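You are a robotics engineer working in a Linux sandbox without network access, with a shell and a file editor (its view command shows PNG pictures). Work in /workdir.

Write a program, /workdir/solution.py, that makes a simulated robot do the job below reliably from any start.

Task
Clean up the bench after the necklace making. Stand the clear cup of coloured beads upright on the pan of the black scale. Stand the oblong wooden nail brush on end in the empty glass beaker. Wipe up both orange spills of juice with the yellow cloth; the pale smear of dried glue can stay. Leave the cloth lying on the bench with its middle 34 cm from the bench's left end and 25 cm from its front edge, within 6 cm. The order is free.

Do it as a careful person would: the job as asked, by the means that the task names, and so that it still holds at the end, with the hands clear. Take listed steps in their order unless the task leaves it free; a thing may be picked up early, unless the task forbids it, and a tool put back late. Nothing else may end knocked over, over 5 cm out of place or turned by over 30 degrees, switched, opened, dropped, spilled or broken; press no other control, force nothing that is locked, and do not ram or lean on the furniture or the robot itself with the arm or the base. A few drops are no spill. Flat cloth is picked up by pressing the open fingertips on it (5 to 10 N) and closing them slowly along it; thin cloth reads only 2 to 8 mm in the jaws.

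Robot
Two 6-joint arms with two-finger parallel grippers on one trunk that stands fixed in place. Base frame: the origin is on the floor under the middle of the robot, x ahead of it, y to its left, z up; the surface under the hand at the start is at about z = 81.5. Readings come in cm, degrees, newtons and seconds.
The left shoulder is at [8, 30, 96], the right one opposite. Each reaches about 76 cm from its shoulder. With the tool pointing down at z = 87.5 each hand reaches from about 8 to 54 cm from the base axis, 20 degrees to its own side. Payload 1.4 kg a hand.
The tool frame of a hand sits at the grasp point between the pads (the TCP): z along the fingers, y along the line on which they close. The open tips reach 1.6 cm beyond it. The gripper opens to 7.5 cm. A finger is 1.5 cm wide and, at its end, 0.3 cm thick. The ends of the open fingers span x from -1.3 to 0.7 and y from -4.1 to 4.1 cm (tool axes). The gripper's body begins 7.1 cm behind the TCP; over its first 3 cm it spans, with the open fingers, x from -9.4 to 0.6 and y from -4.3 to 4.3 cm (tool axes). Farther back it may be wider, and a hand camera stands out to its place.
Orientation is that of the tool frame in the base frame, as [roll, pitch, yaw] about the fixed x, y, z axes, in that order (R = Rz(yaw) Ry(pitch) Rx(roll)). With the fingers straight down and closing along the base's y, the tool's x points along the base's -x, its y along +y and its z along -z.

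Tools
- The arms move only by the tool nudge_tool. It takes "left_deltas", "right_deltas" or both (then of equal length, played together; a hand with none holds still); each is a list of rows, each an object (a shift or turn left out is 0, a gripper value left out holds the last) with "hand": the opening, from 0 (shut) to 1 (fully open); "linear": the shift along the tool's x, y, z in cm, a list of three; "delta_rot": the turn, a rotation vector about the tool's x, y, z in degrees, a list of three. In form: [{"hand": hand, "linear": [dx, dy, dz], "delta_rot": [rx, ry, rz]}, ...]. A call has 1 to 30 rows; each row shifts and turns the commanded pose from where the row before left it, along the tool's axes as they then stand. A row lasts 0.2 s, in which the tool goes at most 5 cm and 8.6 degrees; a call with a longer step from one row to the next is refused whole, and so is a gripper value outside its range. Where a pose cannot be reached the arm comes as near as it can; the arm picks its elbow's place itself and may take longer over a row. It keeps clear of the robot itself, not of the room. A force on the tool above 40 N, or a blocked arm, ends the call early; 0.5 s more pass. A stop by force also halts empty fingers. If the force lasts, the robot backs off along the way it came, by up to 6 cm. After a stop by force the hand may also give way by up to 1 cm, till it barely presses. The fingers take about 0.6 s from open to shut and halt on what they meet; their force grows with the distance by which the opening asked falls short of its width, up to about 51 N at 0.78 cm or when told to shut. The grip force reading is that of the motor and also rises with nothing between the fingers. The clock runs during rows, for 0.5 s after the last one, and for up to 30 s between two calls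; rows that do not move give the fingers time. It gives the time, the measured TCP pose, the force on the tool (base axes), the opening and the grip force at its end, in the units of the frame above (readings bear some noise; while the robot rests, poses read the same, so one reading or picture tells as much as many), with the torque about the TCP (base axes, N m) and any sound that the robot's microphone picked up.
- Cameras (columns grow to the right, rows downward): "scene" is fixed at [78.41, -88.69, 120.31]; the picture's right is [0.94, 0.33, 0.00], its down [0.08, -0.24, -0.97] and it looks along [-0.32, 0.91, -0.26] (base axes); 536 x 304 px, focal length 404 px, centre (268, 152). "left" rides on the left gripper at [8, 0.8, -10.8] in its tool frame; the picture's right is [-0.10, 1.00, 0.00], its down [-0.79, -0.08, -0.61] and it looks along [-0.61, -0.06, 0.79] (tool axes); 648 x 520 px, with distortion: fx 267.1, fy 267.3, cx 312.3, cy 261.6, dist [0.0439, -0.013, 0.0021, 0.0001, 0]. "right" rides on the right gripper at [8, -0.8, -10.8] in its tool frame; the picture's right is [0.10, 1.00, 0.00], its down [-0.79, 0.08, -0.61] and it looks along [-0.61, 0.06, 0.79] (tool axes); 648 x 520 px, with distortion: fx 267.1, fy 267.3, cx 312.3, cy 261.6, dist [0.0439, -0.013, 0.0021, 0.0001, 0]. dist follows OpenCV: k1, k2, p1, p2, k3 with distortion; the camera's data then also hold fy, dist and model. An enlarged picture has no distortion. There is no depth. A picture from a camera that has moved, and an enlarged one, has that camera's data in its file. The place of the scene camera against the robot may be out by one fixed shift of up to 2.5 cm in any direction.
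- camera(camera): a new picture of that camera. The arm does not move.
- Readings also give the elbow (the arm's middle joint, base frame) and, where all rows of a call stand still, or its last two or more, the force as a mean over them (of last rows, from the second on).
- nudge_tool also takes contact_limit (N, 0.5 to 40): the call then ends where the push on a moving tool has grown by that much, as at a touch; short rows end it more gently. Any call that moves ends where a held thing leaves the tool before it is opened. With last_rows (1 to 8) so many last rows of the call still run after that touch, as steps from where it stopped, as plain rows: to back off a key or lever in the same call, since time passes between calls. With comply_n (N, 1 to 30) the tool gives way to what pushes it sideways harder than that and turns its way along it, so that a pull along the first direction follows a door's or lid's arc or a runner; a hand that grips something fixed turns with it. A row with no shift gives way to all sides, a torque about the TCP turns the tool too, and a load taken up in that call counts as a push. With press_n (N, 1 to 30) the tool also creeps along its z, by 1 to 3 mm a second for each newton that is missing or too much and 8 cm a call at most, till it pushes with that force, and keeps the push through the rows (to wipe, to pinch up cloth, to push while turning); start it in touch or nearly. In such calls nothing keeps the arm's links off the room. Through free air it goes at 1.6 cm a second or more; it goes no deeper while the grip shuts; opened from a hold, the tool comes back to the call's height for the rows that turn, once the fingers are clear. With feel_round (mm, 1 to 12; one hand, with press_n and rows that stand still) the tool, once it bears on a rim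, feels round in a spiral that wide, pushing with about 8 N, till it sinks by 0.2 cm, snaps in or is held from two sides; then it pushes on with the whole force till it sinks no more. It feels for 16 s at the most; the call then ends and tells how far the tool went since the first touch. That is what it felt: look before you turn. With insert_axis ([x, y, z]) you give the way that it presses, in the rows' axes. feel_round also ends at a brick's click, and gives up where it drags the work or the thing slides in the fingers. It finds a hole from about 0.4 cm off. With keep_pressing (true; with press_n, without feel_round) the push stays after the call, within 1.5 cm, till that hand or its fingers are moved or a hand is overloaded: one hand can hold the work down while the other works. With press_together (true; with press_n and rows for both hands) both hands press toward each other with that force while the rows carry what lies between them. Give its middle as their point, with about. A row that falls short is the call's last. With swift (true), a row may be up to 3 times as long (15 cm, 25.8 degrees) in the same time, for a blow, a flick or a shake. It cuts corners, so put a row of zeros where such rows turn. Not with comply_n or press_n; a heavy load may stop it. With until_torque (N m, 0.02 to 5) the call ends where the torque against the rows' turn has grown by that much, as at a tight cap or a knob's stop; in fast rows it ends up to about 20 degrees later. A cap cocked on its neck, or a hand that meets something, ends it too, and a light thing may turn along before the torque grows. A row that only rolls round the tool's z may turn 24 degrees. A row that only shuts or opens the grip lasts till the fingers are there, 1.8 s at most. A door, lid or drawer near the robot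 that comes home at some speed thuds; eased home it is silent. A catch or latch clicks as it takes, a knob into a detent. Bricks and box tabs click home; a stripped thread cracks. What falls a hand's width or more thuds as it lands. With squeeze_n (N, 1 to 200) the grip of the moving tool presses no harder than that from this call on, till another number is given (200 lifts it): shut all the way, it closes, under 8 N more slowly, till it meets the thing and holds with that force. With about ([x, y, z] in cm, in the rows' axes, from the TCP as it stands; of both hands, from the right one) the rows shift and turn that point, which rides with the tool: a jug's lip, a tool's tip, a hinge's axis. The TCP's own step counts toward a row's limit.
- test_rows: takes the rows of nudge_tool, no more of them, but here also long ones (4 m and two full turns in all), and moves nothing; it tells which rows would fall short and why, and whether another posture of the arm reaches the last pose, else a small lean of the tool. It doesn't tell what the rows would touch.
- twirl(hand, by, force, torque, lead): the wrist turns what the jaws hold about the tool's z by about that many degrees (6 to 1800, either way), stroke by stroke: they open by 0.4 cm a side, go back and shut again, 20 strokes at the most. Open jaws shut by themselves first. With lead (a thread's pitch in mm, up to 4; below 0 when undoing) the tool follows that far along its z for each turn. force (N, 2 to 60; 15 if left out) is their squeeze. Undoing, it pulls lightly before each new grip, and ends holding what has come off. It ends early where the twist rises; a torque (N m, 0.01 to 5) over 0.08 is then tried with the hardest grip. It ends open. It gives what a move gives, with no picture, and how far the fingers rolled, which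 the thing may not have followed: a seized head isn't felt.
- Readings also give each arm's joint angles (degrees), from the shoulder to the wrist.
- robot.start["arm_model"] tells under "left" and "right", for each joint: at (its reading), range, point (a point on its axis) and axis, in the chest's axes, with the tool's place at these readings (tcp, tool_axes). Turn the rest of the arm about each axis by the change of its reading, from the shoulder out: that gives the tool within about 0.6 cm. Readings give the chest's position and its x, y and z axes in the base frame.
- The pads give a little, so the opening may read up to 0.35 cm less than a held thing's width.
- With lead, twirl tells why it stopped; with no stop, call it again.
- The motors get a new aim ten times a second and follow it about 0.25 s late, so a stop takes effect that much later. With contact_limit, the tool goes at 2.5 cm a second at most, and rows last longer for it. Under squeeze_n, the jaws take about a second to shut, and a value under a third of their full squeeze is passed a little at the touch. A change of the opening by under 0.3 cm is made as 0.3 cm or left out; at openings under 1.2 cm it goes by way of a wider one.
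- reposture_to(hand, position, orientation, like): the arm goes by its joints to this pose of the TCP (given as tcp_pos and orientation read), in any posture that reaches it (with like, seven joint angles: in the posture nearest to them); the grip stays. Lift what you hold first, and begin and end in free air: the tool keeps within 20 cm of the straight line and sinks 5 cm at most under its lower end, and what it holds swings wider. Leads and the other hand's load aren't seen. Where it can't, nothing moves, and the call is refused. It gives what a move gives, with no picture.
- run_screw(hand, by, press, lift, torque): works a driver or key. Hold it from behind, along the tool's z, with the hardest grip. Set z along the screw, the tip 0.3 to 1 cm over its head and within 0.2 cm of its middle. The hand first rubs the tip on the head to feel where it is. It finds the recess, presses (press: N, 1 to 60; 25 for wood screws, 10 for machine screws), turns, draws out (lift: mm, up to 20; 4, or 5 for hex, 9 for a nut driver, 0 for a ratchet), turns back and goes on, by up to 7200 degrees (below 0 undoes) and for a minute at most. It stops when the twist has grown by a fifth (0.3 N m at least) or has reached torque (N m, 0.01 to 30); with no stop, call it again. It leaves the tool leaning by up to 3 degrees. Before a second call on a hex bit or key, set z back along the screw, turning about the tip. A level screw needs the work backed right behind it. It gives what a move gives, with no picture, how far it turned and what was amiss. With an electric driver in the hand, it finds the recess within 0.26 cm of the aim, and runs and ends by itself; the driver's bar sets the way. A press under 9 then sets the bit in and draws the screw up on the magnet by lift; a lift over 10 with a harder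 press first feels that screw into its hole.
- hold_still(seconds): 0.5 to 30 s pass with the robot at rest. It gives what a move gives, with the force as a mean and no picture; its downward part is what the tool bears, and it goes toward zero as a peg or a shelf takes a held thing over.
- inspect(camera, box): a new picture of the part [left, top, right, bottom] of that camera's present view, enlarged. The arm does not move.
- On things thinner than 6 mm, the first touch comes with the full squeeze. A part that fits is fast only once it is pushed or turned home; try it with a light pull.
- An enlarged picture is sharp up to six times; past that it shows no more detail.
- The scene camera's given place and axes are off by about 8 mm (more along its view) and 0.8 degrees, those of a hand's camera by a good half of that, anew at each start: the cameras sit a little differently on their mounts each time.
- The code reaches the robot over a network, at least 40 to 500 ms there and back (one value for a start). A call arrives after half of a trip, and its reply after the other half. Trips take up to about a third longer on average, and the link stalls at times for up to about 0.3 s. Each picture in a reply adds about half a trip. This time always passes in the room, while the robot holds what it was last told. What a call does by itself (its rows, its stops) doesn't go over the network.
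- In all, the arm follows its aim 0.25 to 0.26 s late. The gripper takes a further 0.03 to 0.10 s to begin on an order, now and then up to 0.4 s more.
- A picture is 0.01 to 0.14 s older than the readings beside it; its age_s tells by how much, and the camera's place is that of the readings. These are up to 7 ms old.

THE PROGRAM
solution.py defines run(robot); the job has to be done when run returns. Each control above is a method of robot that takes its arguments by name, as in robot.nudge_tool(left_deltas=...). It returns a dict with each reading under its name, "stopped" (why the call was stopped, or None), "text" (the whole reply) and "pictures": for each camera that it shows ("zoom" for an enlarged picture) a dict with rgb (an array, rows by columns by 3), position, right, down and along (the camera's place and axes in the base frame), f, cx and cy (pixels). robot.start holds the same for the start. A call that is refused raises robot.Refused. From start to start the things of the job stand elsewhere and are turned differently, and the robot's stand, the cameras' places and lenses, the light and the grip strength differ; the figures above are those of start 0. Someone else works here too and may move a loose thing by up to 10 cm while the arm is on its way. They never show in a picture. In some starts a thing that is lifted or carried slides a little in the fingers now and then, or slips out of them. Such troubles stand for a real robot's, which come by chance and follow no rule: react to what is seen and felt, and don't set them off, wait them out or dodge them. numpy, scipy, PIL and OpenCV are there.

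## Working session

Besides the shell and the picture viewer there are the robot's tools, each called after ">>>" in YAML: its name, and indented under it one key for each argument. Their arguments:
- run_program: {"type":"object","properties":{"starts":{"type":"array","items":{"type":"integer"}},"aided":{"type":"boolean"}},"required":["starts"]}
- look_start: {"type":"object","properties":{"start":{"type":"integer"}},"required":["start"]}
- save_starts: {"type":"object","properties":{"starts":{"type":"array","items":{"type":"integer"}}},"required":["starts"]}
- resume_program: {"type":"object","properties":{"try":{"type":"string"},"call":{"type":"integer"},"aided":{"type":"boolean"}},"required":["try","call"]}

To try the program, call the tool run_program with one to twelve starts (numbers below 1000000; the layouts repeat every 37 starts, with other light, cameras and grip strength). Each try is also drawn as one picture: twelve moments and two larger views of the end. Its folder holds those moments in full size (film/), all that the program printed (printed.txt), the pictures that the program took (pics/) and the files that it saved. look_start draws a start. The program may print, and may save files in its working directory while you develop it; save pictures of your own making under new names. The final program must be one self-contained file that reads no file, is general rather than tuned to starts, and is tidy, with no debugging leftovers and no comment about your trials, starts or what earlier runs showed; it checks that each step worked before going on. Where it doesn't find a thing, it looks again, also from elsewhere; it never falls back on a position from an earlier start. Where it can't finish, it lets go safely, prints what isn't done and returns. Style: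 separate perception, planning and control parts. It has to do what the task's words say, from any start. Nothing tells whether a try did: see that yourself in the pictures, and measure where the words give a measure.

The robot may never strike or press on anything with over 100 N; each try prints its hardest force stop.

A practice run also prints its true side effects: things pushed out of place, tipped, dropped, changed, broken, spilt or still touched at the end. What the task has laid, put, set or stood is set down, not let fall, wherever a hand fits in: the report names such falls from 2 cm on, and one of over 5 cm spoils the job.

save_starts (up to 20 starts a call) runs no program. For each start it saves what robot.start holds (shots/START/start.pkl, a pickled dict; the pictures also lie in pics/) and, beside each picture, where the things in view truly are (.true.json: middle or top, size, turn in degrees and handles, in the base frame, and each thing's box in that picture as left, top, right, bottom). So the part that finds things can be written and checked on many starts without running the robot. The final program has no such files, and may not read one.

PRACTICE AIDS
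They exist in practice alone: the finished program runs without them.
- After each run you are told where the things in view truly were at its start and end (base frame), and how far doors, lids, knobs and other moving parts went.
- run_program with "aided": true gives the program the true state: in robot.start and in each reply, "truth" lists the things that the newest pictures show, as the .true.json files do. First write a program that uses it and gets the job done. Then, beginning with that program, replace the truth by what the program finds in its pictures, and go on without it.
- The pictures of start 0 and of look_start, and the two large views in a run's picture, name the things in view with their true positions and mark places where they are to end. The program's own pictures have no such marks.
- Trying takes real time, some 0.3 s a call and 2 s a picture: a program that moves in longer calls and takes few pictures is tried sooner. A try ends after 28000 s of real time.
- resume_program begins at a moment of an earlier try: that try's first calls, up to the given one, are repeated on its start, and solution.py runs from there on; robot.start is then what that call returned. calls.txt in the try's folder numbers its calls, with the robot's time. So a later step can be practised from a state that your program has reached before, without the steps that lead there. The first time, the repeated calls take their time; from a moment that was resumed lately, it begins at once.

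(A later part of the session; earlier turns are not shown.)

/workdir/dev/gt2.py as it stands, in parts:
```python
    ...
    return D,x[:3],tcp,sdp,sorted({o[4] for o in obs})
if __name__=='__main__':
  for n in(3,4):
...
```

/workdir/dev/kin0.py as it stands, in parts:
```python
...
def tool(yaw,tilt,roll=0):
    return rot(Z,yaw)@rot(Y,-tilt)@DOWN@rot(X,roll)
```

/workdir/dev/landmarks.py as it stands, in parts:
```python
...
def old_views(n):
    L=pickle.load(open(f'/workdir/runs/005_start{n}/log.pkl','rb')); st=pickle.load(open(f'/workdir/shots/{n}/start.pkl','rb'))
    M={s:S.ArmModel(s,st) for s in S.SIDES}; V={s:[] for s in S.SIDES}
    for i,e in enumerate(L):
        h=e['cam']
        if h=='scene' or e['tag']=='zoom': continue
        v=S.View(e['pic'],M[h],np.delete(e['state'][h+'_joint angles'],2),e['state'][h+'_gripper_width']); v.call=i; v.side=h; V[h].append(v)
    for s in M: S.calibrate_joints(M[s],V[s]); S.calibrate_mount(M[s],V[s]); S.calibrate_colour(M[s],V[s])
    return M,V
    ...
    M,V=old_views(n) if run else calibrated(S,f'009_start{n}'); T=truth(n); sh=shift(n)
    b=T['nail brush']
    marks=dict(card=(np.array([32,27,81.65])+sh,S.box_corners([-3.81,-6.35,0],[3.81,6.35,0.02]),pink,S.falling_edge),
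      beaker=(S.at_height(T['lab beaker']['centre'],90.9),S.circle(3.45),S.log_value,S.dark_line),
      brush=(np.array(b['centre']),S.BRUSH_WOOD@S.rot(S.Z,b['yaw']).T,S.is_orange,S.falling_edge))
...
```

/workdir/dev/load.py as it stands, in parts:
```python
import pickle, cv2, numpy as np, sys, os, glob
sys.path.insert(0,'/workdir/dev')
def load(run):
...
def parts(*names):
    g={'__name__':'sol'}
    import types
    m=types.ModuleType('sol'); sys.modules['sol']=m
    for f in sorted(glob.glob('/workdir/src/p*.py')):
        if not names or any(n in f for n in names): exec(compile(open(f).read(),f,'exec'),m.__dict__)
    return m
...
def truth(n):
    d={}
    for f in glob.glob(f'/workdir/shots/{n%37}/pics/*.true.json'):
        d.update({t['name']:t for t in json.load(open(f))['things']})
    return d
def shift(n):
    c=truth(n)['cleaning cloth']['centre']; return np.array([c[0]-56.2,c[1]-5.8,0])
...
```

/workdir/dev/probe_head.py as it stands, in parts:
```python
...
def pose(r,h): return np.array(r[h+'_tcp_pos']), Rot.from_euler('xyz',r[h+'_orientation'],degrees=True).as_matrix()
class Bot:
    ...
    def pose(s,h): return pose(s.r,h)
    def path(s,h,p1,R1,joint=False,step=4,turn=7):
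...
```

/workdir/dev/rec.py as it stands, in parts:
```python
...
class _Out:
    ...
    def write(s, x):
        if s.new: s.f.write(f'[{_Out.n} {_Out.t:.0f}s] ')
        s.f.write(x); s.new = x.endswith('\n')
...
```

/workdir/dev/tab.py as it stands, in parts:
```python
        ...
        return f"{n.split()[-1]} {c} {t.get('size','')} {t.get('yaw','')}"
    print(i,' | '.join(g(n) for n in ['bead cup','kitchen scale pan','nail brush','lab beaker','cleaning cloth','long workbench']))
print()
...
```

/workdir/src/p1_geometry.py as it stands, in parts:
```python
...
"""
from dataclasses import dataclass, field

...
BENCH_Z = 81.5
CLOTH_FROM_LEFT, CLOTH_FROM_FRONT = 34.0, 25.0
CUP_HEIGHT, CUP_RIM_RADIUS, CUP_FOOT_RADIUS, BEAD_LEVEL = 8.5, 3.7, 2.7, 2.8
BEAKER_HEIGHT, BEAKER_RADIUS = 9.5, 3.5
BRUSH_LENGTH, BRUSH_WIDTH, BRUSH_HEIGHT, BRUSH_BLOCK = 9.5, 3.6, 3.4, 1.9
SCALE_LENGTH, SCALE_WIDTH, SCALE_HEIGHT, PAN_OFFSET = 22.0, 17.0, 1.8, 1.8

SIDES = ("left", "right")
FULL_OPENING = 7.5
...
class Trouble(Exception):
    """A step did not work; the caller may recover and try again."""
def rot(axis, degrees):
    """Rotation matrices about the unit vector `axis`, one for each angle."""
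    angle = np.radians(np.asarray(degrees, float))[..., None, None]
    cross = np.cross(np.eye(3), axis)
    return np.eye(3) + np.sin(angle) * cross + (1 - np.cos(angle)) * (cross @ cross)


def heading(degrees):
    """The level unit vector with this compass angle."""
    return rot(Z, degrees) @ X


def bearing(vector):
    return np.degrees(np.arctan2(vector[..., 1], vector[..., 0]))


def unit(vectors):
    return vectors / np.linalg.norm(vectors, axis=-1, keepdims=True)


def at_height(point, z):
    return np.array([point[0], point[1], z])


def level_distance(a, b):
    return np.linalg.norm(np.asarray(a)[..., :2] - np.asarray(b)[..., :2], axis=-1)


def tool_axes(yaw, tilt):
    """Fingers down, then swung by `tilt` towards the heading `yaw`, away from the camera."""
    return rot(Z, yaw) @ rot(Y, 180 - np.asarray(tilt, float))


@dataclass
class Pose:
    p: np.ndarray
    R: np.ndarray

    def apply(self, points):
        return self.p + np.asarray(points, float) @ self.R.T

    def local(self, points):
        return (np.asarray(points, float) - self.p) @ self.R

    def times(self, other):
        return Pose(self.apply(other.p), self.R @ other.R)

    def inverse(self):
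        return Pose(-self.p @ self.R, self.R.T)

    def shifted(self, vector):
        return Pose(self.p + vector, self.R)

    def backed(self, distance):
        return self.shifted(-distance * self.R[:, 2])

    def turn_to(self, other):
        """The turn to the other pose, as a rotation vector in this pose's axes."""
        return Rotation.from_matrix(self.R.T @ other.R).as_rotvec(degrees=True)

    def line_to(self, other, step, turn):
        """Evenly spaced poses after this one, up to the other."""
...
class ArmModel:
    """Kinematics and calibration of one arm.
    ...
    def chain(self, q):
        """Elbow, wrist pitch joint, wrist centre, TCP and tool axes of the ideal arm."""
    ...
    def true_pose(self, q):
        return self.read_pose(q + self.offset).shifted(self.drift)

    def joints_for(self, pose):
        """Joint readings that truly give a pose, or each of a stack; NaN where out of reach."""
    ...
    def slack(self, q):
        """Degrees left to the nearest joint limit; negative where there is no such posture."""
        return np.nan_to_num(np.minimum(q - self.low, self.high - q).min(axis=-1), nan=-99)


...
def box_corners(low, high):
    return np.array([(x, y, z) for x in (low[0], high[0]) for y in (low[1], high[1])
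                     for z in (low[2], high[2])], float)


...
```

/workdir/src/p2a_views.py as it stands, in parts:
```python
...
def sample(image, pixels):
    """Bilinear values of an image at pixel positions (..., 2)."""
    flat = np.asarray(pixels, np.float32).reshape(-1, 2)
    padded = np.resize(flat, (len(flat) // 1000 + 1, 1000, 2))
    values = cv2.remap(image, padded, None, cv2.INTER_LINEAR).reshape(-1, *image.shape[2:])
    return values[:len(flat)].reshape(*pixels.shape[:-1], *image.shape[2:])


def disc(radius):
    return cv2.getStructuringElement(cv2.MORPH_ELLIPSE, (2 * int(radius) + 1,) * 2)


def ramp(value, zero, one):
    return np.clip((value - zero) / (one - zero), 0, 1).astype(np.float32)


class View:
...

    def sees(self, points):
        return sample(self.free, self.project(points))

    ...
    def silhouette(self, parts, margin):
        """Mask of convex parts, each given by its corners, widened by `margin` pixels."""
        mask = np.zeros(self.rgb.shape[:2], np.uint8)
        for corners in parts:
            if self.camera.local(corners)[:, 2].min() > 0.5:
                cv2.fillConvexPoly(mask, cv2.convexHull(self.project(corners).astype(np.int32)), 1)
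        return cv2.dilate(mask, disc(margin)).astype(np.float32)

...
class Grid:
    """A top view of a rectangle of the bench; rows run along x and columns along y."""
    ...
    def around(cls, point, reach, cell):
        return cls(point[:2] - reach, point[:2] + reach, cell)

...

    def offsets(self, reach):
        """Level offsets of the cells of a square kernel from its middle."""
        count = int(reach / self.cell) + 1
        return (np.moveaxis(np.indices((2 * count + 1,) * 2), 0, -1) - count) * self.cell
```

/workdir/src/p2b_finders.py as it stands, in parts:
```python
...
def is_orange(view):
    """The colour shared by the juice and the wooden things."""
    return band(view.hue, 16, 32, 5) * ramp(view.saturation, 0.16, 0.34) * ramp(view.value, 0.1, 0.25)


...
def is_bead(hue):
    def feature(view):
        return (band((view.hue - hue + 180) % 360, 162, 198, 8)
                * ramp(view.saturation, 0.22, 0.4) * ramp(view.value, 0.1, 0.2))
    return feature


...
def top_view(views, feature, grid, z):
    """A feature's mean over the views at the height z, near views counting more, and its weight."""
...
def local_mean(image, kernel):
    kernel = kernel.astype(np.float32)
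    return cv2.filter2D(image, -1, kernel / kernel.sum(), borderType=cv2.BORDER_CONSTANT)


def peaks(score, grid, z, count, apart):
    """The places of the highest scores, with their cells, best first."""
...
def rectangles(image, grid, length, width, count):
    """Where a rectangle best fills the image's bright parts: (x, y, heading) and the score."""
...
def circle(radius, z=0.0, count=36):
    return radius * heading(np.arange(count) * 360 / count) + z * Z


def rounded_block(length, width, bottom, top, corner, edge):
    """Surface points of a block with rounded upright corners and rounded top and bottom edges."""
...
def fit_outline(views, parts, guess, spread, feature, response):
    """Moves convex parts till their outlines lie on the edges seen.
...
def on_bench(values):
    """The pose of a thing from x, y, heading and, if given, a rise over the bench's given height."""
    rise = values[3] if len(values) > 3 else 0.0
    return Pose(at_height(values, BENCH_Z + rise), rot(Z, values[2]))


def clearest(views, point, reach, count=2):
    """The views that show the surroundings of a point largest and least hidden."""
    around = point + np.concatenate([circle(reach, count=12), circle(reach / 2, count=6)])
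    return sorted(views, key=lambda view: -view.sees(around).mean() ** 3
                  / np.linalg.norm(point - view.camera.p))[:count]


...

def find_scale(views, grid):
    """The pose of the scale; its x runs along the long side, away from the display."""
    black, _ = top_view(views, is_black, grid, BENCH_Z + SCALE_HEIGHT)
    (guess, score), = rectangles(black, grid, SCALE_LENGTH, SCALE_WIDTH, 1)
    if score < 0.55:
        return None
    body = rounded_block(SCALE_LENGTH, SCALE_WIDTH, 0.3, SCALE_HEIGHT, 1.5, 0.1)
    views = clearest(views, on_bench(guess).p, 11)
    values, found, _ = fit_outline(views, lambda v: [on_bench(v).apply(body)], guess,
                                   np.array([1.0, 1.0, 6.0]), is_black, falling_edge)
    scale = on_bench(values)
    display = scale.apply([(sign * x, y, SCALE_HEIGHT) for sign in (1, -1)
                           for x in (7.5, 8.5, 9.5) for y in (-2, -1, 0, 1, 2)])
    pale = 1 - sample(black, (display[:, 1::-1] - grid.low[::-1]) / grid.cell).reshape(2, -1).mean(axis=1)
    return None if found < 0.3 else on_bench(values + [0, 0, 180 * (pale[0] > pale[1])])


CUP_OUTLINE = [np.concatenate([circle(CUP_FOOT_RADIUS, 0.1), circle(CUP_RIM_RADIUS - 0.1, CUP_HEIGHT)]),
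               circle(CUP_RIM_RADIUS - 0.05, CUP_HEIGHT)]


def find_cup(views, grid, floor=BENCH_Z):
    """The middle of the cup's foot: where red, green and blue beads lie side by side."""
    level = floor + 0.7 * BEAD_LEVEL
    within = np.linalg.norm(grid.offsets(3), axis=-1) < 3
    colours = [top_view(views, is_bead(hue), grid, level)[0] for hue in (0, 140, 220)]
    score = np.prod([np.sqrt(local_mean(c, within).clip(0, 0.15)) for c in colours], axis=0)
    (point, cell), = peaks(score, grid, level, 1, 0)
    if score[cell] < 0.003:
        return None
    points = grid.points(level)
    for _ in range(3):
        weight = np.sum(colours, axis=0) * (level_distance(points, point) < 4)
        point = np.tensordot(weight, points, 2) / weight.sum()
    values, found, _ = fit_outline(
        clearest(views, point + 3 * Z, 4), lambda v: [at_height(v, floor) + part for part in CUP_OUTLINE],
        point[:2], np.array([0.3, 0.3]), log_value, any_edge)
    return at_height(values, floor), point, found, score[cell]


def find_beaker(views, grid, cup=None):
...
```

```bash
cd /workdir && python - <<'E'
p='/workdir/src/p2b_finders.py'; s=open(p).read()
a=s.index('def find_scale'); 
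s=s[:a]+'''def find_scale(views, grid):
    """The pose of the scale; its x runs along the long side, away from the display."""
    black, _ = top_view(views, is_black, grid, BENCH_Z + SCALE_HEIGHT)
    (guess, score), = rectangles(black, grid, SCALE_LENGTH, SCALE_WIDTH, 1)
    if score < 0.5:
        return None
    body = rounded_block(SCALE_LENGTH, SCALE_WIDTH, 0, SCALE_HEIGHT, 1.5, 0.1)
    values, found, seen = fit_outline(
        clearest(views, on_bench(guess).p, 11), lambda v: [on_bench(v).apply(body)], guess,
        np.array([1.0, 1.0, 6.0]), is_black, falling_edge)
    if found < 0.45 or seen < 0.5:
        return None
    ends = [[(sign * x, y, 0) for x in (6.5, 7.5, 8.5, 9.5) for y in (-2, -1, 0, 1, 2)]
            for sign in (1, -1)]
    ahead, behind = grid.read(black, on_bench(values).apply(ends)).mean(axis=1)
    return on_bench(values + [0, 0, 180 * (ahead < behind)])


def find_cup(views, grid, floor=BENCH_Z):
    """The middle of the cup's foot: where red, green and blue beads lie side by side."""
    level = floor + 0.7 * BEAD_LEVEL
    within = np.linalg.norm(grid.offsets(3), axis=-1) < 3
    colours = [top_view(views, is_bead(hue), grid, level)[0] for hue in (0, 140, 220)]
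    score = np.prod([np.sqrt(local_mean(c, within).clip(0, 0.15)) for c in colours], axis=0)
    (point, cell), = peaks(score, grid, level, 1, 0)
    if score[cell] < 0.003:
        return None
    points = grid.points(level)
    for _ in range(3):
        weight = np.sum(colours, axis=0) * (level_distance(points, point) < 4)
        point = np.tensordot(weight, points, 2) / weight.sum()
    rim = circle(CUP_RIM_RADIUS - 0.07, CUP_HEIGHT)
    wall = np.concatenate([circle(CUP_FOOT_RADIUS, 0.1), rim])
    values, _, _ = fit_outline(
        clearest(views, point + 3 * Z, 4),
        lambda v: [at_height(v, floor) + part for part in (wall, rim)],
        point[:2], np.array([0.3, 0.3]), log_value, any_edge)
    return at_height(values, floor)


def find_beaker(views, grid, cup=None):
    """The middle of the beaker's dark rim. Its height is judged from its size in the picture."""
    z = BENCH_Z + BEAKER_HEIGHT
    beside = np.abs(np.linalg.norm(grid.offsets(5.5), axis=-1) - BEAKER_RADIUS)
    dark = cv2.dilate(top_view(views, is_dark_line, grid, z)[0], disc(0.4 / grid.cell))
    score = local_mean(dark, beside < 0.25) - local_mean(dark, np.abs(beside - 1.4) < 0.3)
    if cup is not None:
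        score[level_distance(grid.points(z), cup) < 4] = 0
    rim = circle(BEAKER_RADIUS - 0.05)
    for point, _ in peaks(score, grid, z, 4, 2):
        middle, found, seen = fit_outline(clearest(views, point, 4), lambda v: [v + rim], point,
                                          np.array([1.0, 1.0, 0.4]), log_value, dark_line)
        if found > 0.6 and seen > 0.35 and abs(middle[2] - z) < 1.5:
            return middle
    return None


BRUSH_WOOD = rounded_block(BRUSH_LENGTH, BRUSH_WIDTH, BRUSH_HEIGHT / 2 - BRUSH_BLOCK,
                           BRUSH_HEIGHT / 2, 0.9, 0.4)
BRUSH_BODY = rounded_block(BRUSH_LENGTH, BRUSH_WIDTH, -BRUSH_HEIGHT / 2, BRUSH_HEIGHT / 2, 0.9, 0.4)


def find_brush(views, grid):
    """The pose of the lying brush: its middle, with x along it and z out of its wooden back."""
    def lying(values, roll):
        return on_bench(values).times(Pose(BRUSH_HEIGHT / 2 * Z, rot(X, roll)))

    wood, _ = top_view(views, is_orange, grid, BENCH_Z + 2.2)
    guesses = [guess for guess, score in rectangles(wood, grid, BRUSH_LENGTH, BRUSH_WIDTH, 3)
               if score > 0.3]
    best, best_share = None, 0.55
    for roll in (0, 90, -90, 180):
        for guess in guesses:
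            near = clearest(views, lying(guess, roll).p, 5)
            values, found, seen = fit_outline(
                near, lambda v: [lying(v, roll).apply(BRUSH_WOOD)], np.append(guess, 0),
                np.array([1.0, 1.0, 15.0, 0.15]), is_orange, falling_edge)
            share = found * min(seen / 0.7, 1) - 0.1 * (roll != 0)
            if share > best_share and abs(values[3]) < 1.2:
                best, best_share = lying(values, roll), share
        if best_share > 0.75:
            break
    return best


def find_held_brush(view, expected):
    """The brush's pose in the tool frame, near where it is expected; None if it is not there."""
    def held(values):
        return Pose(expected.p + values[:3],
                    Rotation.from_rotvec(values[3:], degrees=True).as_matrix() @ expected.R)

    fits = [fit_outline([view], lambda v: [view.tool.apply(held(v).apply(BRUSH_WOOD))],
                        np.append(rot(Y, swing) @ expected.p - expected.p + slide * expected.R[:, 0],
                                  swing * Y),
                        np.array([0.5, 0.1, 0.5, 0.7, 5.0, 0.7]), is_orange, falling_edge)
            for swing in (0, -12, 12) for slide in (0, 1)]
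    shares = [found * min(seen / 0.4, 1) for _, found, seen in fits]
    first = next(i for i, share in enumerate(shares) if share > max(shares) - 0.04)
    return held(fits[first][0]) if shares[first] > 0.55 else None


def without(feature, parts):
    """The feature with the given convex parts blanked out."""
    return lambda view: feature(view) * (1 - view.silhouette(parts, 3))


def find_stamp(views, grid, brush_parts):
    """The pose of the stamp: the one other thing that shows wood high up from every side."""
    other_wood, z = without(is_orange, brush_parts), BENCH_Z + STAMP_HEIGHT - 1.3
    wood, weight = top_view(views, other_wood, grid, z)
    score = local_mean(wood * ramp(weight, 0.3, 1.5), np.linalg.norm(grid.offsets(1), axis=-1) < 1.1)
    (knob, cell), = peaks(score, grid, z, 1, 0)
    if score[cell] < 0.75:
        return None
    near = Grid.around(knob, 8, 0.25)
    foot = cv2.erode(top_view(views, other_wood, near, BENCH_Z + STAMP_FOOT[2])[0], disc(1))
    headings = np.arange(0, 180, 15)
    spots = np.array([(x, y, 0) for x in (-2.6, -2, 2, 2.6) for y in (-0.8, 0, 0.8)])
    cover = [near.read(foot, knob + spots @ rot(Z, angle).T).mean() for angle in headings]
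    return on_bench([*knob[:2], headings[np.argmax(cover)]])


def patches(mask, grid):
    """The connected patches of a mask in a top view, as arrays of points, largest first."""
    count, labels = cv2.connectedComponents(mask.astype(np.uint8))
    return sorted((grid.place(np.argwhere(labels == k), BENCH_Z) for k in range(1, count)),
                  key=len, reverse=True)


def find_spills(views, grid, wooden_parts):
    """The points of each wide orange puddle; plywood and dried glue are paler and yellower."""
    juice = without(lambda view: is_orange(view) * ramp(view.hue, 34, 31), wooden_parts)
    orange, _ = top_view(views, juice, grid, BENCH_Z)
    wide = cv2.morphologyEx((orange > 0.55).astype(np.uint8), cv2.MORPH_OPEN, disc(1.3 / grid.cell))
    return [patch for patch in patches(wide, grid) if 7 < len(patch) * grid.cell ** 2 < 60]


def find_cloth(views, grid):
    """The points of the bench that the cloth covers."""
    yellow, _ = top_view(views, is_yellow, grid, BENCH_Z + 0.2)
    found = patches(yellow > 0.5, grid)
    return found[0] if found and len(found[0]) * grid.cell ** 2 > 120 else None
'''
open(p,'w').write(s)
p='/workdir/src/p2a_views.py'; s=open(p).read()
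s=s.replace('''    def offsets(self, reach):''','''    def read(self, image, points):
        return sample(image, ((points[..., :2] - self.low) / self.cell)[..., ::-1])

    def offsets(self, reach):''')
s=s.replace('''    def sees(self''','''    def hide(self, points):
        """Leaves a convex thing out of all later searches in this picture."""
        self.free = self.free * (1 - self.silhouette([points], 6))

    def sees(self''')
open(p,'w').write(s)
p='/workdir/src/p1_geometry.py'; s=open(p).read()
s=s.replace("= 22.0, 17.0, 1.8, 1.8\n","= 22.0, 17.0, 1.8, 1.8\nSTAMP_FOOT, STAMP_KNOB_RADIUS, STAMP_HEIGHT = (6.2, 3.2, 2.0), 1.7, 7.8\n")
s=s.replace('''        return self.p + np.asarray(points, float) @ self.R.T
''','''        return self.p + np.asarray(points, float) @ self.R.T
''').replace('''    def times(self, other):
        return Pose(self.apply(other.p), self.R @ other.R)

    def inverse(self):
        return Pose(-self.p @ self.R, self.R.T)
''','''    def times(self, other):
        return Pose(self.p + (self.R @ other.p[..., None])[..., 0], self.R @ other.R)

    def inverse(self):
        back = np.swapaxes(self.R, -1, -2)
        return Pose(-(back @ self.p[..., None])[..., 0], back)

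    def __getitem__(self, index):
        stack = np.broadcast_shapes(self.p.shape[:-1], self.R.shape[:-2])
        return Pose(np.broadcast_to(self.p, (*stack, 3))[index],
                    np.broadcast_to(self.R, (*stack, 3, 3))[index])
''').replace("-distance * self.R[:, 2]","-distance * self.R[..., 2]").replace('''class Pose:
''','''class Pose:
    """A place and axes, or a stack of them."""

''')
open(p,'w').write(s)
E
cat > src/p3_planning.py <<'E'


# ======================================================================================
# Planning: obstacles, routes and grasps
# ======================================================================================

@dataclass
class Prism:
    """An upright obstacle: a rectangle widened by `radius`, or only the wall of such a shape."""

    pose: Pose
    top: float
    radius: float = 0.0
    half: tuple = (0.0, 0.0)
    hollow: bool = False
    taper: float = 0.0

    def distance(self, points):
        local = np.maximum(np.abs(self.pose.local(points)[..., :2]) - self.half, 0)
        above = points[..., 2] - self.top
        beside = (np.hypot(local[..., 0], local[..., 1]) - self.radius
                  - self.taper * np.minimum(above, 0))
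        return np.hypot(np.abs(beside) if self.hollow else np.maximum(beside, 0), np.maximum(above, 0))


def upright(point):
    return Pose(np.asarray(point, float), np.eye(3))


CUP_TAPER = (CUP_RIM_RADIUS - CUP_FOOT_RADIUS) / CUP_HEIGHT
ROBOT_PLATE = Prism(upright([0, 0, 0]), 88.7, half=(15.6, 45))


@dataclass
class Scene:
    """What is known of the bench. A thing is None while its place is unknown."""

    corner: np.ndarray = None   # front left corner of the bench top
    scale: Pose = None
    cup: np.ndarray = None      # middle of its foot
    beaker: np.ndarray = None   # middle of its rim
    brush: Pose = None
    stamp: Pose = None
    cloth: np.ndarray = None    # points that it covers
    spills: list = field(default_factory=list)
    bare: cKDTree = None        # points of the bench with nothing on them

    def obstacles(self, ignore=(), opened=()):
        found = {"plate": ROBOT_PLATE}
        if self.scale is not None:
            found["scale"] = Prism(self.scale, BENCH_Z + SCALE_HEIGHT + 0.2,
                                   half=(SCALE_LENGTH / 2, SCALE_WIDTH / 2))
        if self.cup is not None:
            found["cup"] = Prism(upright(self.cup), self.cup[2] + CUP_HEIGHT, CUP_RIM_RADIUS,
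                                 hollow="cup" in opened, taper=CUP_TAPER)
        if self.beaker is not None:
            found["beaker"] = Prism(upright(self.beaker), self.beaker[2] + 0.4 * ("beaker" not in opened),
                                    BEAKER_RADIUS, hollow="beaker" in opened)
        if self.brush is not None:
            found["brush"] = Prism(on_bench([*self.brush.p[:2], bearing(self.brush.R[:, 0])]),
                                   BENCH_Z + BRUSH_WIDTH, half=(BRUSH_LENGTH / 2, BRUSH_WIDTH / 2))
        if self.stamp is not None:
            found["stamp foot"] = Prism(self.stamp, BENCH_Z + STAMP_FOOT[2],
                                        half=np.array(STAMP_FOOT[:2]) / 2)
            found["stamp knob"] = Prism(self.stamp, BENCH_Z + STAMP_HEIGHT, STAMP_KNOB_RADIUS)
        return [prism for name, prism in found.items() if name not in ignore]

    def brush_parts(self):
        return [] if self.brush is None else [self.brush.apply(BRUSH_BODY)]

    def stamp_parts(self):
        if self.stamp is None:
            return []
        half = np.array(STAMP_FOOT) * [0.5, 0.5, 0] + 0.4
        return [self.stamp.apply(box_corners(-half, half + STAMP_FOOT[2] * Z)),
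                self.stamp.apply(box_corners((-2, -2, 0), (2, 2, STAMP_HEIGHT + 0.4)))]

    def cup_is_on_pan(self):
        offset = self.scale.local(self.cup)[:2] - [PAN_OFFSET, 0]
        return bool(np.abs(offset).max() < 7.0 - CUP_FOOT_RADIUS)

    def cloth_goal(self):
        return self.corner + [CLOTH_FROM_FRONT, -CLOTH_FROM_LEFT, 0]


def hand_spheres(opening):
    """Spheres (x, y, z, radius) in the tool frame that stand for the fingers, body and camera."""
    spheres = [(8.7, 0, -11.8, 2.7), (4.5, 0, -12, 1.6), (1, 0, -12, 1.6), (-4.4, 0, -12.5, 3.2)]
    spheres += [(x, y, z, 0.3) for x in np.linspace(-9.2, 0.5, 5) for y in (-4.1, -2, 0, 2, 4.1)
                for z in (-6.5, -9.8)]
    for z in (1.6, 1.0, 0.4, -0.2, -0.8, -1.4, -2.0, -2.8, -3.7, -4.8, -6.5):
        back = np.interp(-z, (-1.6, 2, 3.7, 4.8), (-0.7, -3.9, -6.5, -9.6))
        thick = np.interp(-z, (-1.6, 1, 4.8), (0.3, 0.8, 2.3))
        spheres += [(x, side * (opening / 2 + out), z, 0) for x in np.linspace(0.55, back, 5)
                    for side in (-1, 1) for out in (0, thick)]
    return np.array(spheres, float)


def clearance(model, q, opening, obstacles, load=None):
    """The least gap between the arm, with the points `load` in its hand, and its surroundings."""
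    elbow, joint, wrist, tcp, axes = model.chain(q + model.offset)
    local = hand_spheres(opening)
    if load is not None:
        local = np.concatenate([local, np.insert(load, 3, 0, axis=1)])
    points = model.drift + np.concatenate(
        [tcp[:, None] + local[:, :3] @ axes.transpose(0, 2, 1),
         np.stack([wrist, joint, (2 * joint + elbow) / 3], axis=1)], axis=1)
    columns = [Prism(upright(model.base), 102, 6.0), Prism(upright(model.base * [1, -1, 1]), 126, 8.0)]
    gaps = np.min([points[..., 2] - BENCH_Z] + [o.distance(points) for o in obstacles + columns], axis=0)
    return (gaps - np.append(local[:, 3], [4.0, 4.0, 3.5])).min(axis=1)


def comfort(model, poses, opening, obstacles, load=None, gap=1.0):
    """How well the arm takes each pose of a stack: below 0 not at all, 1 well, 1.5 at the most."""
    q = model.joints_for(poses)
    score = np.minimum((model.slack(q) - 2) / 8, 1.5)
    for part in np.array_split(np.flatnonzero(score > 0), 1 + len(q) // 400):
        room = clearance(model, q[part], opening, obstacles, load)
        score[part] = np.minimum(score[part], room / gap - 0.1)
    return score


def choices(*options):
    """Every combination of the options, as one flat array for each."""
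    return [column.ravel() for column in np.meshgrid(*options, indexing="ij")]


def joint_line(a, b, step=3.0):
    return np.linspace(a, b, int(np.abs(b - a).max() / step) + 2)


def straight_line(model, a, b):
    """The joints along a straight move of the tool."""
    return np.array([model.joints_for(pose) for pose in [a] + a.line_to(b, 1.0, 3.0)])


def is_clear(model, path, ends, opening, obstacles, load):
    """Whether a path keeps its distance. Near its given ends it may be as close as they are."""
    if model.slack(path).min() < min(0.5, model.slack(ends).min() - 0.1):
        return False
    at_ends = clearance(model, ends, opening, obstacles, load)
    away = np.linalg.norm(model.true_pose(path).p[:, None] - model.true_pose(ends).p, axis=-1)
    needed = np.minimum((at_ends - 0.3 + 0.12 * away).min(axis=1), 1.8)
    return bool((clearance(model, path, opening, obstacles, load) >= needed).all())


def plan_route(model, start, goal, opening, obstacles, load=None):
    """Legs of joint postures from start to goal, by way of higher postures where needed."""
    ends = np.array([start, goal])
    nodes = list(ends)
    for q in ends:
        nodes += [model.joints_for(model.true_pose(q).shifted(lift * Z)) for lift in (4, 8, 12)]
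        nodes += [np.array([q[0], *high, 90, q[5] / 2]) for high in ((5, 85, 80), (15, 65, 72))]
    nodes = [q for i, q in enumerate(nodes) if i < 2 or model.slack(q) > 2]
    queue, done = [(0.0, [0])], set()
    while queue:
        cost, trail = heapq.heappop(queue)
        legs = [joint_line(nodes[a], nodes[b]) for a, b in zip(trail, trail[1:])]
        if trail[-1] in done or legs and not is_clear(model, legs[-1], ends, opening, obstacles, load):
            continue
        if trail[-1] == 1:
            return legs
        done.add(trail[-1])
        for i in set(range(len(nodes))) - done:
            effort = np.linalg.norm((nodes[i] - nodes[trail[-1]]) * [1, 1, 1, 0.6, 0.4, 0.2])
            heapq.heappush(queue, (cost + effort + 10, trail + [i]))
    raise Trouble("no free route for the arm")


def plan_level_route(model, start, goal, opening, obstacles, load):
    """Legs between two tool poses that keep the load level: up, across, round obstacles, down."""
    ends = np.array([model.joints_for(start), model.joints_for(goal)])
    aside = unit(np.cross(Z, goal.p - start.p + 1e-3 * X))
    halfway = start.R @ Rotation.from_rotvec(start.turn_to(goal) / 2, degrees=True).as_matrix()
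    options = sorted(zip(*choices((1.5, 4, 7, 10), (0, -5, 5, -10, 10, -16, 16), (0.5, 0.2))),
                     key=lambda option: 2 * option[0] + abs(option[1]))
    for lift, detour, share in options:
        z = max(start.p[2], goal.p[2]) + lift
        middle = Pose(at_height(start.p + share * (goal.p - start.p) + detour * aside, z), halfway)
        stops = [start, Pose(at_height(start.p, z), start.R), *[middle] * bool(detour),
                 Pose(at_height(goal.p, z), goal.R), goal]
        legs = [straight_line(model, a, b) for a, b in zip(stops, stops[1:])]
        if is_clear(model, np.concatenate(legs), ends, opening, obstacles, load):
            return legs
    return None


def plan_look(models, mounts, target, obstacles):
    """The arm and tool pose whose camera looks down best on the surroundings of a point."""
    best = (0, None, None)
    for model in models:
        turn, tilt, height = choices(np.arange(-60, 61, 20), np.arange(-12, 49, 6), (23, 27, 31))
        axes = tool_axes(bearing(target - model.base) + turn, tilt)
        mount = mounts[model.side]
        sight = axes @ mount.R @ rot(X, 26) @ Z
        camera = at_height(target, BENCH_Z) + sight * (height / sight[:, 2])[:, None]
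        poses = Pose(camera - axes @ mount.p, axes)
        score = (comfort(model, poses, FULL_OPENING, obstacles, gap=3).clip(-1, 0.4) > 0.3) * (
            3 - sight[:, 2] + height / 40 - np.abs(turn) / 300)
        best = max(best, (score.max(), model.side, poses[score.argmax()]), key=lambda b: b[0])
    if best[1] is None:
        raise Trouble("no arm can look at that place")
    return best[1:]


@dataclass
class Transfer:
    """How one arm takes a thing and where it puts it. `held` is the thing's pose in the tool frame."""

    side: str
    opening: float
    pick: Pose
    place: Pose
    held: Pose
    score: float


APPROACH = 9.0   # a grasp is neared along the fingers from this far


def approach_comfort(model, poses, opening, obstacles, gap):
    return np.min([comfort(model, poses.backed(back), opening, obstacles, gap=gap)
                   for back in (0, 3, APPROACH)], axis=0)


CUP_POINTS = np.concatenate([circle(CUP_FOOT_RADIUS + CUP_TAPER * z, z, 14)
                             for z in np.linspace(0, CUP_HEIGHT, 4)])


def rim_grasp(wall, tilt):
    """The tool in the cup's frame, pinching its left (+1) or right (-1) wall flat from above."""
    depth, axes = 2.3, tool_axes(0, tilt)
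    tips = axes @ np.array([0.5, 0, 1.6]), axes @ np.array([-0.7, 0, 1.6])
    lowest = np.minimum(tips[0][:, 2], tips[1][:, 2])
    back = tips[0][:, 0] - (lowest + depth - tips[0][:, 2]) * np.tan(np.radians(tilt))
    front = tips[1][:, 0] + depth * np.tan(np.radians(np.maximum(42 - tilt, 0)))
    rim = Pose(np.outer(wall * (CUP_RIM_RADIUS - 0.2), Y) + CUP_HEIGHT * Z,
               rot(X, -wall * np.degrees(np.arctan(CUP_TAPER))))
    return rim.times(Pose(np.outer(-(back + front) / 2, X) - np.outer(lowest + depth, Z), axes))


def plan_cup(models, scene):
    """The best way to pinch the cup's rim and stand it on the pan with one tilt of the hand."""
    opening, plans = 3.8, []
    wall, tilt = choices((-1, 1), np.arange(10, 56, 5.0))
    grasps = rim_grasp(wall, tilt)
    for model in models:
        grasp, turn = choices(np.arange(len(wall)), np.arange(-75, 76, 15.0))
        picks = Pose(scene.cup, rot(Z, bearing(scene.cup - model.base) + turn)).times(grasps[grasp])
        taking = np.minimum(
            approach_comfort(model, picks, opening, scene.obstacles(["cup"]), 1.5),
            comfort(model, picks.shifted(4 * Z), opening, scene.obstacles(["cup"]), gap=1.5))
        taking = (taking - np.abs(turn) / 300).reshape(len(wall), -1)
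        grasp, turn, short = choices(np.arange(len(wall)), np.arange(-30, 31, 10.0), (0.3, 1.2, 2.0))
        pan = scene.scale.apply([PAN_OFFSET, 0, SCALE_HEIGHT])
        spots = pan - np.outer(short, heading(bearing(pan - model.base)))
        places = Pose(spots, rot(Z, bearing(pan - model.base) + turn)).times(grasps[grasp])
        putting = np.min([comfort(model, places.shifted(lift * Z), opening, scene.obstacles(["cup"]))
                          for lift in (0, 4)], axis=0)
        putting = (putting - np.abs(turn) / 300 - short / 3).reshape(len(wall), -1)
        for k in range(len(wall)):
            place = places[k * putting.shape[1] + putting[k].argmax()]
            plans += [Transfer(model.side, opening, picks[k * taking.shape[1] + i], place, grasps[k].inverse(),
                               min(taking[k, i], putting[k].max() + 0.5) - tilt[k] / 100)
                      for i in np.argsort(-taking[k])[:3]
                      if taking[k, i] > 0 and putting[k].max() > -0.5]
    for plan in sorted(plans, key=lambda plan: -plan.score)[:25]:
        model = next(model for model in models if model.side == plan.side)
        if plan_level_route(model, plan.pick.shifted(Z), plan.place.shifted(1.5 * Z), 0.5,
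                            scene.obstacles(["cup"]), plan.held.apply(CUP_POINTS)):
            return plan
    raise Trouble("no way to carry the cup to the scale")


BRUSH_POINTS = np.concatenate([BRUSH_BODY[:16] * [scale, 1, flip] for scale in (1, 0.4) for flip in (1, -1)])
GRIP_FROM_END, GRIP_ABOVE_MIDDLE = 1.4, 1.0


def level_brush(brush, ends):
    """The brush's frame with z up, once as it is (0) and once end for end (1)."""
    return Pose(brush.p, rot(Z, bearing(brush.R[..., 0]) + 180 * np.asarray(ends)))


def end_grasp(tilt):
    """The tool in the brush's frame, on its +x end and slanted towards the other end."""
    return Pose(np.array([BRUSH_LENGTH / 2 - GRIP_FROM_END, 0, GRIP_ABOVE_MIDDLE]), tool_axes(0, -tilt))


def brush_in_beaker(beaker, yaw, lean, held):
    """The tool's pose when the held brush hangs as deep in the beaker as the fingers allow.

    `lean` is the brush's angle from upright; its middle is in the middle of the beaker.
    """
    down = -held.R[..., 0]
    axes = tool_axes(yaw, np.degrees(np.arctan2(down[..., 0], down[..., 2])) - lean)
    middle = (axes @ held.p[..., None])[..., 0]
    floor = beaker[2] - BEAKER_HEIGHT + 0.5
    z = np.maximum(beaker[2] - 0.1, floor + BRUSH_LENGTH / 2 - middle[..., 2])
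    return Pose((beaker - middle) * [1, 1, 0] + z[..., None] * Z, axes)


def hover_over_beaker(place, held, height=BRUSH_LENGTH + 0.5):
    return place.shifted(height * (place.R @ held.R)[..., 0])


def plan_insertion(model, scene, held):
    """The best yaw and lean in which an arm lowers the held brush into the beaker, and its score."""
    turn, lean = choices(np.arange(-90, 91, 7.5), (0.0, 3.0, 6.0, 9.0))
    yaw = bearing(scene.beaker - model.base) + turn
    places = brush_in_beaker(scene.beaker, yaw, lean, held)
    others = scene.obstacles(["brush", "beaker"])
    score = np.min([comfort(model, poses, BRUSH_WIDTH + 1, others, gap=1.5)
                    for poses in (places, hover_over_beaker(places, held), places.backed(6))], axis=0)
    best = np.argmax(np.where(score > 0, score - lean / 12 - np.abs(turn) / 200, score - 9))
    return yaw[best], lean[best], score[best] - lean[best] / 20


def end_grasp_options(models, scene, brushes):
    """For each arm, end and slant: the scores of a stack of brush poses, and how it is done."""
    obstacles = scene.obstacles(["brush"])
    for model, tilt in [(model, tilt) for model in models for tilt in (34.0, 30.0, 26.0)]:
        held = end_grasp(tilt).inverse()
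        yaw, lean, putting = plan_insertion(model, scene, held)
        if putting < 0.1:
            continue
        place = brush_in_beaker(scene.beaker, yaw, lean, held)
        for end, opening in [(end, opening) for end in (0, 1) for opening in (6.2, 5.2)]:
            picks = level_brush(brushes, end).times(end_grasp(tilt))
            taking = np.minimum(approach_comfort(model, picks, opening, obstacles, 0.5),
                                comfort(model, picks.shifted(5 * Z), opening, obstacles, gap=0.5))
            score = np.minimum(taking, putting) - 0.15 * (opening < 6) + 0.05 * (taking + putting)
            yield Transfer(model.side, opening, picks, place, held, score)


def plan_brush(models, scene):
    """The way to take the brush by one end and lower it into the beaker, or None."""
    best = max(end_grasp_options(models, scene, scene.brush[None]),
               key=lambda plan: plan.score[0], default=None)
    if best is None or best.score[0] < 0.35:
        return None
    return Transfer(best.side, best.opening, best.pick[0], best.place, best.held, best.score[0])


def plan_brush_turn(models, scene):
    """The way to lay the brush down anew, so that an arm can then take it by one end."""
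    x, y, yaw = choices(np.arange(26, 51, 4.0), np.arange(-42, 63, 4.0), np.arange(0, 180, 22.5))
    spots = Pose(np.stack([x, y, np.full(len(x), scene.brush.p[2])], axis=1), rot(Z, yaw))
    footprint = np.array([(a, b, 0) for a in np.linspace(-6, 6, 7) for b in (-3, 0, 3)])
    corners = spots.p[:, None] + footprint @ spots.R.transpose(0, 2, 1)
    own = (np.abs(level_brush(scene.brush, 0).local(corners)[..., :2]) < [7.5, 5]).all(axis=-1)
    on_top = (corners[..., 0] > scene.corner[0] + 2) & (corners[..., 1] < scene.corner[1] - 2)
    spots = spots[(((scene.bare.query(corners[..., :2])[0] < 0.6) | own) & on_top).all(axis=1)]
    later = np.max([np.full(len(spots.p), -1.0)]
                   + [plan.score for plan in end_grasp_options(models, scene, spots)], axis=0)
    spots, later = spots[later > 0.4], later[later > 0.4]
    obstacles, plans = scene.obstacles(["brush"]), []
    for model, end, tilt, opening in [(model, end, tilt, opening) for model in models for end in (0, 1)
                                      for tilt in (0, 15, 30) for opening in (6.2, 5.2)]:
        grasp = Pose(GRIP_ABOVE_MIDDLE * Z, tool_axes(0, tilt))
        pick = level_brush(scene.brush, [end]).times(grasp)
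        taking = approach_comfort(model, pick, opening, obstacles, 0.5)[0] - 0.15 * (opening < 6)
        for flip in (0, 1) if taking > 0 and len(later) else ():
            places = level_brush(spots, flip).times(grasp)
            score = (np.minimum(approach_comfort(model, places, 5.2, obstacles, 0.5), later).clip(-9, 1.2)
                     + taking - level_distance(spots.p, scene.brush.p) / 60 - tilt / 200)
            score[model.slack(model.joints_for(places)) < 4] = -9
            plans.append(Transfer(model.side, opening, pick[0], places[score.argmax()],
                                  grasp.inverse(), score.max()))
    best = max(plans, key=lambda plan: plan.score, default=None)
    if best is None or best.score < -1:
        raise Trouble("no way to take the brush")
    return best
E
sed -i 's/^from dataclasses import/import heapq\nfrom dataclasses import/' src/p1_geometry.py
cat > dev/plantest.py <<'E'
import sys,time,warnings; sys.path.insert(0,'/workdir/dev'); warnings.simplefilter('ignore')
from load import *
S=parts()
def scene_of(n):
    T=truth(n); sh=shift(n); sc=S.Scene()
    sc.corner=np.array([20,40,81.5])+sh; sc.scale=S.on_bench([60+sh[0],-23+sh[1],0]); sc.cup=S.at_height(T['bead cup']['centre'],81.5); sc.beaker=S.at_height(T['lab beaker']['centre'],91)
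    b=T['nail brush']; sc.brush=S.Pose(np.array(b['centre']),S.rot(S.Z,b['yaw'])); sc.stamp=S.on_bench([53+sh[0],30+sh[1],90])
    P=S.Grid((20,-100),(92,40),.5).points(81.5).reshape(-1,3); k=np.ones(len(P),bool)
    for x0,x1,y0,y1 in((43.5,68,-6,18),(28,36,20.5,33.5),(31,37.5,-1,18),(48,71,-38,-14),(51,55,26,34)): k&=~((P[:,0]>x0)&(P[:,0]<x1)&(P[:,1]>y0)&(P[:,1]<y1))
    P=P[k]+sh; P=P[(S.level_distance(P,sc.beaker)>5)&(S.level_distance(P,sc.cup)>5)]; sc.bare=S.cKDTree(P[:,:2]); return sc
def tl(p): return '(%.0f,%.0f y%.0f t%.0f)'%(p.p[0],p.p[1],S.bearing(p.R[:,1])-90,np.degrees(np.arccos(-p.R[2,2]))*np.sign(-p.R[2,0]))
if __name__=='__main__':
  for n in map(int,sys.argv[1:]) if sys.argv[1:] else range(37):
    st=pickle.load(open(f'/workdir/shots/{n}/start.pkl','rb')); M=[S.ArmModel(s,st) for s in S.SIDES]; sc=scene_of(n); t=time.time(); o=f'{n} '
    try:
        p=S.plan_cup(M,sc); sc.cup=p.place.times(p.held).p; o+=f'cup {p.side[0]} {tl(p.pick)}{tl(p.place)} {p.score:.1f} off{(sc.scale.local(sc.cup)[:2]-[1.8,0]).round(1)}'
    except S.Trouble as e: o+=str(e)
    try:
        p=S.plan_brush(M,sc)
        if p is None:
            p=S.plan_brush_turn(M,sc); o+=f' TURN {p.side[0]} {tl(p.pick)}{tl(p.place)} {p.score:.1f}'; sc.brush=p.place.times(p.held); p=S.plan_brush(M,sc)
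        o+=f' brush {p.side[0]} {p.opening} {tl(p.pick)}{tl(p.place)} {p.score:.1f}'
        m=M[S.SIDES.index(p.side)]; legs=S.plan_route(m,m.joints_for(p.pick.shifted(5*S.Z)),m.joints_for(S.hover_over_beaker(p.place,p.held)),3.6,sc.obstacles(['brush']),p.held.apply(S.BRUSH_POINTS)); o+=f' legs {len(legs)}'
    except S.Trouble as e: o+=' '+str(e)
    print(o,'%.1fs'%(time.time()-t))
E
python dev/plantest.py
```

```text
0 cup r (40,-30 y5 t26)(60,-26 y-23 t26) 1.2 off[-0.3 -0. ] brush l 6.2 (46,33 y-258 t-34)(27,-16 y-66 t56) 1.6 legs 3 0.7s
1 cup l (42,18 y-23 t36)(60,11 y-2 t36) 1.1 off[-1.1  0.5] TURN l (46,56 y55 t30)(46,54 y90 t30) 2.5 brush l 6.2 (46,51 y-90 t-34)(24,17 y-81 t56) 1.6 legs 2 3.8s
2 cup r (43,-28 y9 t26)(59,-36 y-33 t26) 1.2 off[-0.3  0. ] brush l 6.2 (42,22 y-264 t-34)(24,-20 y-78 t56) 1.6 legs 2 0.7s
3 cup r (42,-37 y-5 t26)(59,-36 y-33 t26) 1.2 off[-0.3  0. ] TURN l (43,16 y-56 t15)(42,14 y45 t15) 2.6 brush l 6.2 (40,12 y-135 t-34)(28,-25 y-68 t56) 1.6 legs 2 1.8s
4 cup r (41,-21 y20 t26)(60,-26 y-23 t26) 1.2 off[-0.3 -0. ] brush l 6.2 (47,28 y-90 t-26)(23,-11 y-83 t64) 0.5 legs 2 0.7s
5 cup r (43,-23 y16 t26)(60,-26 y-23 t26) 1.2 off[-0.3 -0. ] brush l 6.2 (42,37 y-262 t-26)(32,-14 y-59 t64) 1.4 legs 2 0.7s
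6 cup r (42,-29 y7 t26)(60,-26 y-23 t26) 1.2 off[-0.3 -0. ] brush l 6.2 (45,27 y-94 t-26)(29,-19 y-73 t64) 1.2 legs 2 0.6s
7 cup r (40,-21 y20 t26)(60,-26 y-23 t26) 1.2 off[-0.3 -0. ] TURN l (42,33 y29 t15)(42,30 y68 t15) 2.6 brush l 6.2 (41,27 y-112 t-34)(27,-18 y-66 t56) 1.6 legs 2 2.2s
8 cup r (42,-28 y9 t26)(60,-26 y-23 t26) 1.2 off[-0.3 -0. ] TURN l (42,31 y20 t15)(42,30 y68 t15) 2.6 brush l 6.2 (41,27 y-112 t-34)(30,-19 y-63 t56) 1.6 legs 2 2.1s
9 cup r (38,-26 y13 t26)(60,-26 y-23 t26) 1.2 off[-0.3 -0. ] brush l 6.2 (44,22 y-122 t-34)(24,-17 y-76 t56) 1.6 legs 2 0.6s
10 cup r (34,-42 y-17 t26)(58,-41 y-28 t26) 1.2 off[-1.2  0.2] TURN l (44,8 y-40 t15)(42,10 y45 t15) 2.6 brush l 6.2 (40,8 y-135 t-34)(23,-20 y-79 t56) 1.6 legs 2 1.4s
11 cup r (28,-10 y36 t26)(59,-21 y37 t26) 1.2 off[-0.3 -0. ] TURN l (43,24 y5 t15)(42,22 y45 t15) 2.6 brush l 6.2 (40,20 y-135 t-34)(32,-21 y-63 t56) 1.6 legs 2 2.0s
12 cup r (38,-29 y7 t26)(60,-26 y-23 t26) 1.2 off[-0.3 -0. ] brush l 6.2 (42,35 y-264 t-26)(27,-16 y-73 t64) 1.5 legs 2 0.6s
13 cup r (35,-9 y31 t26)(59,-21 y37 t26) 1.2 off[-0.3 -0. ] brush l 6.2 (44,31 y-266 t-26)(29,-22 y-66 t64) 1.6 legs 2 0.6s
14 cup r (42,-37 y-6 t26)(59,-36 y-33 t26) 1.2 off[-0.3  0. ] TURN l (42,22 y10 t15)(42,18 y45 t15) 2.6 brush l 6.2 (40,16 y-135 t-34)(31,-20 y-63 t56) 1.6 legs 2 1.1s
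15 cup r (42,-38 y-8 t26)(59,-36 y-33 t26) 1.2 off[-0.3  0. ] TURN l (43,23 y-36 t15)(42,18 y45 t15) 2.5 brush l 6.2 (40,16 y-135 t-34)(24,-17 y-85 t56) 1.6 legs 2 1.4s
16 cup r (37,-29 y8 t26)(60,-26 y-23 t26) 1.2 off[-0.3 -0. ] brush l 6.2 (44,25 y-112 t-34)(39,-13 y-53 t56) 1.6 legs 2 0.4s
17 cup r (41,-9 y27 t26)(59,-21 y37 t26) 1.2 off[-0.3 -0. ] TURN l (46,22 y23 t15)(46,22 y45 t15) 2.6 brush l 6.2 (44,20 y-135 t-34)(30,-18 y-63 t56) 1.6 legs 2 1.4s
18 cup r (41,-39 y-8 t26)(59,-36 y-33 t26) 1.2 off[-0.3  0. ] TURN l (48,15 y-92 t15)(46,14 y45 t15) 2.6 brush l 6.2 (44,12 y-135 t-34)(38,-21 y-58 t56) 1.6 legs 2 1.2s
19 cup r (40,-28 y9 t26)(59,-36 y-33 t26) 1.2 off[-0.3  0. ] brush l 6.2 (44,28 y-242 t-34)(24,-19 y-77 t56) 1.6 legs 2 0.5s
20 cup r (41,-32 y2 t26)(59,-36 y-33 t26) 1.2 off[-0.3  0. ] brush l 6.2 (44,21 y-258 t-34)(28,-21 y-67 t56) 1.6 legs 2 0.6s
21 cup r (37,-38 y-9 t26)(59,-36 y-33 t26) 1.2 off[-0.3  0. ] TURN l (44,19 y-47 t30)(42,18 y45 t30) 2.5 brush l 6.2 (40,16 y-135 t-34)(26,-21 y-69 t56) 1.6 legs 2 1.5s
22 cup r (43,-21 y19 t26)(60,-26 y-23 t26) 1.2 off[-0.3 -0. ] brush l 6.2 (45,31 y-253 t-34)(24,-16 y-84 t56) 1.6 legs 2 0.6s
23 cup r (44,-1 y42 t55)(66,-2 y8 t55) 0.9 off[-1.1 -0.6] TURN l (45,52 y53 t15)(46,50 y90 t15) 2.6 brush l 6.2 (46,47 y-90 t-34)(30,16 y-54 t56) 1.6 legs 2 1.7s
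24 cup r (42,-26 y11 t26)(59,-36 y-33 t26) 1.2 off[-0.3  0. ] TURN l (41,23 y12 t15)(42,18 y45 t15) 2.5 brush l 6.2 (40,16 y-135 t-34)(31,-23 y-64 t56) 1.6 legs 2 1.1s
25 cup r (38,-13 y33 t26)(60,-26 y-23 t26) 1.2 off[-0.3 -0. ] brush l 6.2 (44,23 y-125 t-34)(26,-12 y-73 t56) 1.6 legs 2 0.6s
26 cup r (40,-24 y16 t26)(60,-26 y-23 t26) 1.2 off[-0.3 -0. ] brush l 6.2 (45,33 y-264 t-26)(29,-21 y-66 t64) 1.4 legs 3 0.4s
27 cup r (36,-27 y13 t26)(60,-26 y-23 t26) 1.2 off[-0.3 -0. ] brush l 6.2 (44,29 y-234 t-34)(27,-11 y-71 t56) 0.7 legs 2 0.4s
28 cup r (29,-8 y37 t26)(59,-21 y37 t26) 1.2 off[-0.3 -0. ] brush l 6.2 (44,30 y88 t-26)(33,-22 y-62 t64) 1.2 legs 2 0.5s
29 cup r (37,-13 y34 t26)(60,-26 y-23 t26) 1.2 off[-0.3 -0. ] TURN l (44,27 y-31 t15)(42,26 y45 t15) 2.6 brush l 6.2 (40,24 y-135 t-34)(33,-22 y-63 t56) 1.5 legs 2 1.3s
30 cup r (43,-23 y17 t26)(60,-26 y-23 t26) 1.2 off[-0.3 -0. ] TURN l (44,29 y-16 t15)(42,30 y68 t15) 2.6 brush l 6.2 (41,27 y-112 t-34)(24,-16 y-76 t56) 1.6 legs 2 1.5s
31 cup r (42,-26 y11 t26)(60,-26 y-23 t26) 1.2 off[-0.3 -0. ] brush l 6.2 (41,24 y-112 t-34)(27,-16 y-66 t56) 1.6 legs 2 0.4s
32 cup r (39,-27 y11 t26)(58,-41 y-28 t26) 1.2 off[-1.2  0.2] TURN l (42,12 y-37 t15)(42,10 y45 t15) 2.6 brush l 6.2 (40,8 y-135 t-34)(31,-20 y-63 t56) 1.6 legs 3 1.5s
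33 cup r (42,-21 y20 t26)(60,-26 y-23 t26) 1.2 off[-0.3 -0. ] brush l 6.2 (46,33 y-250 t-34)(24,-18 y-77 t56) 1.6 legs 2 0.6s
34 cup r (38,-10 y27 t26)(59,-21 y37 t26) 1.2 off[-0.3 -0. ] brush l 6.2 (44,28 y-269 t-30)(31,-23 y-65 t60) 1.6 legs 2 0.6s
35 cup r (40,-36 y-4 t26)(59,-36 y-33 t26) 1.2 off[-0.3  0. ] TURN l (43,21 y-16 t15)(42,18 y45 t15) 2.6 brush l 6.2 (40,16 y-135 t-34)(35,-18 y-59 t56) 1.6 legs 2 1.5s
36 cup r (39,-44 y-18 t26)(58,-41 y-28 t26) 1.2 off[-1.2  0.2] brush l 6.2 (44,23 y-266 t-34)(33,-24 y-64 t56) 1.6 legs 2 0.5s
```

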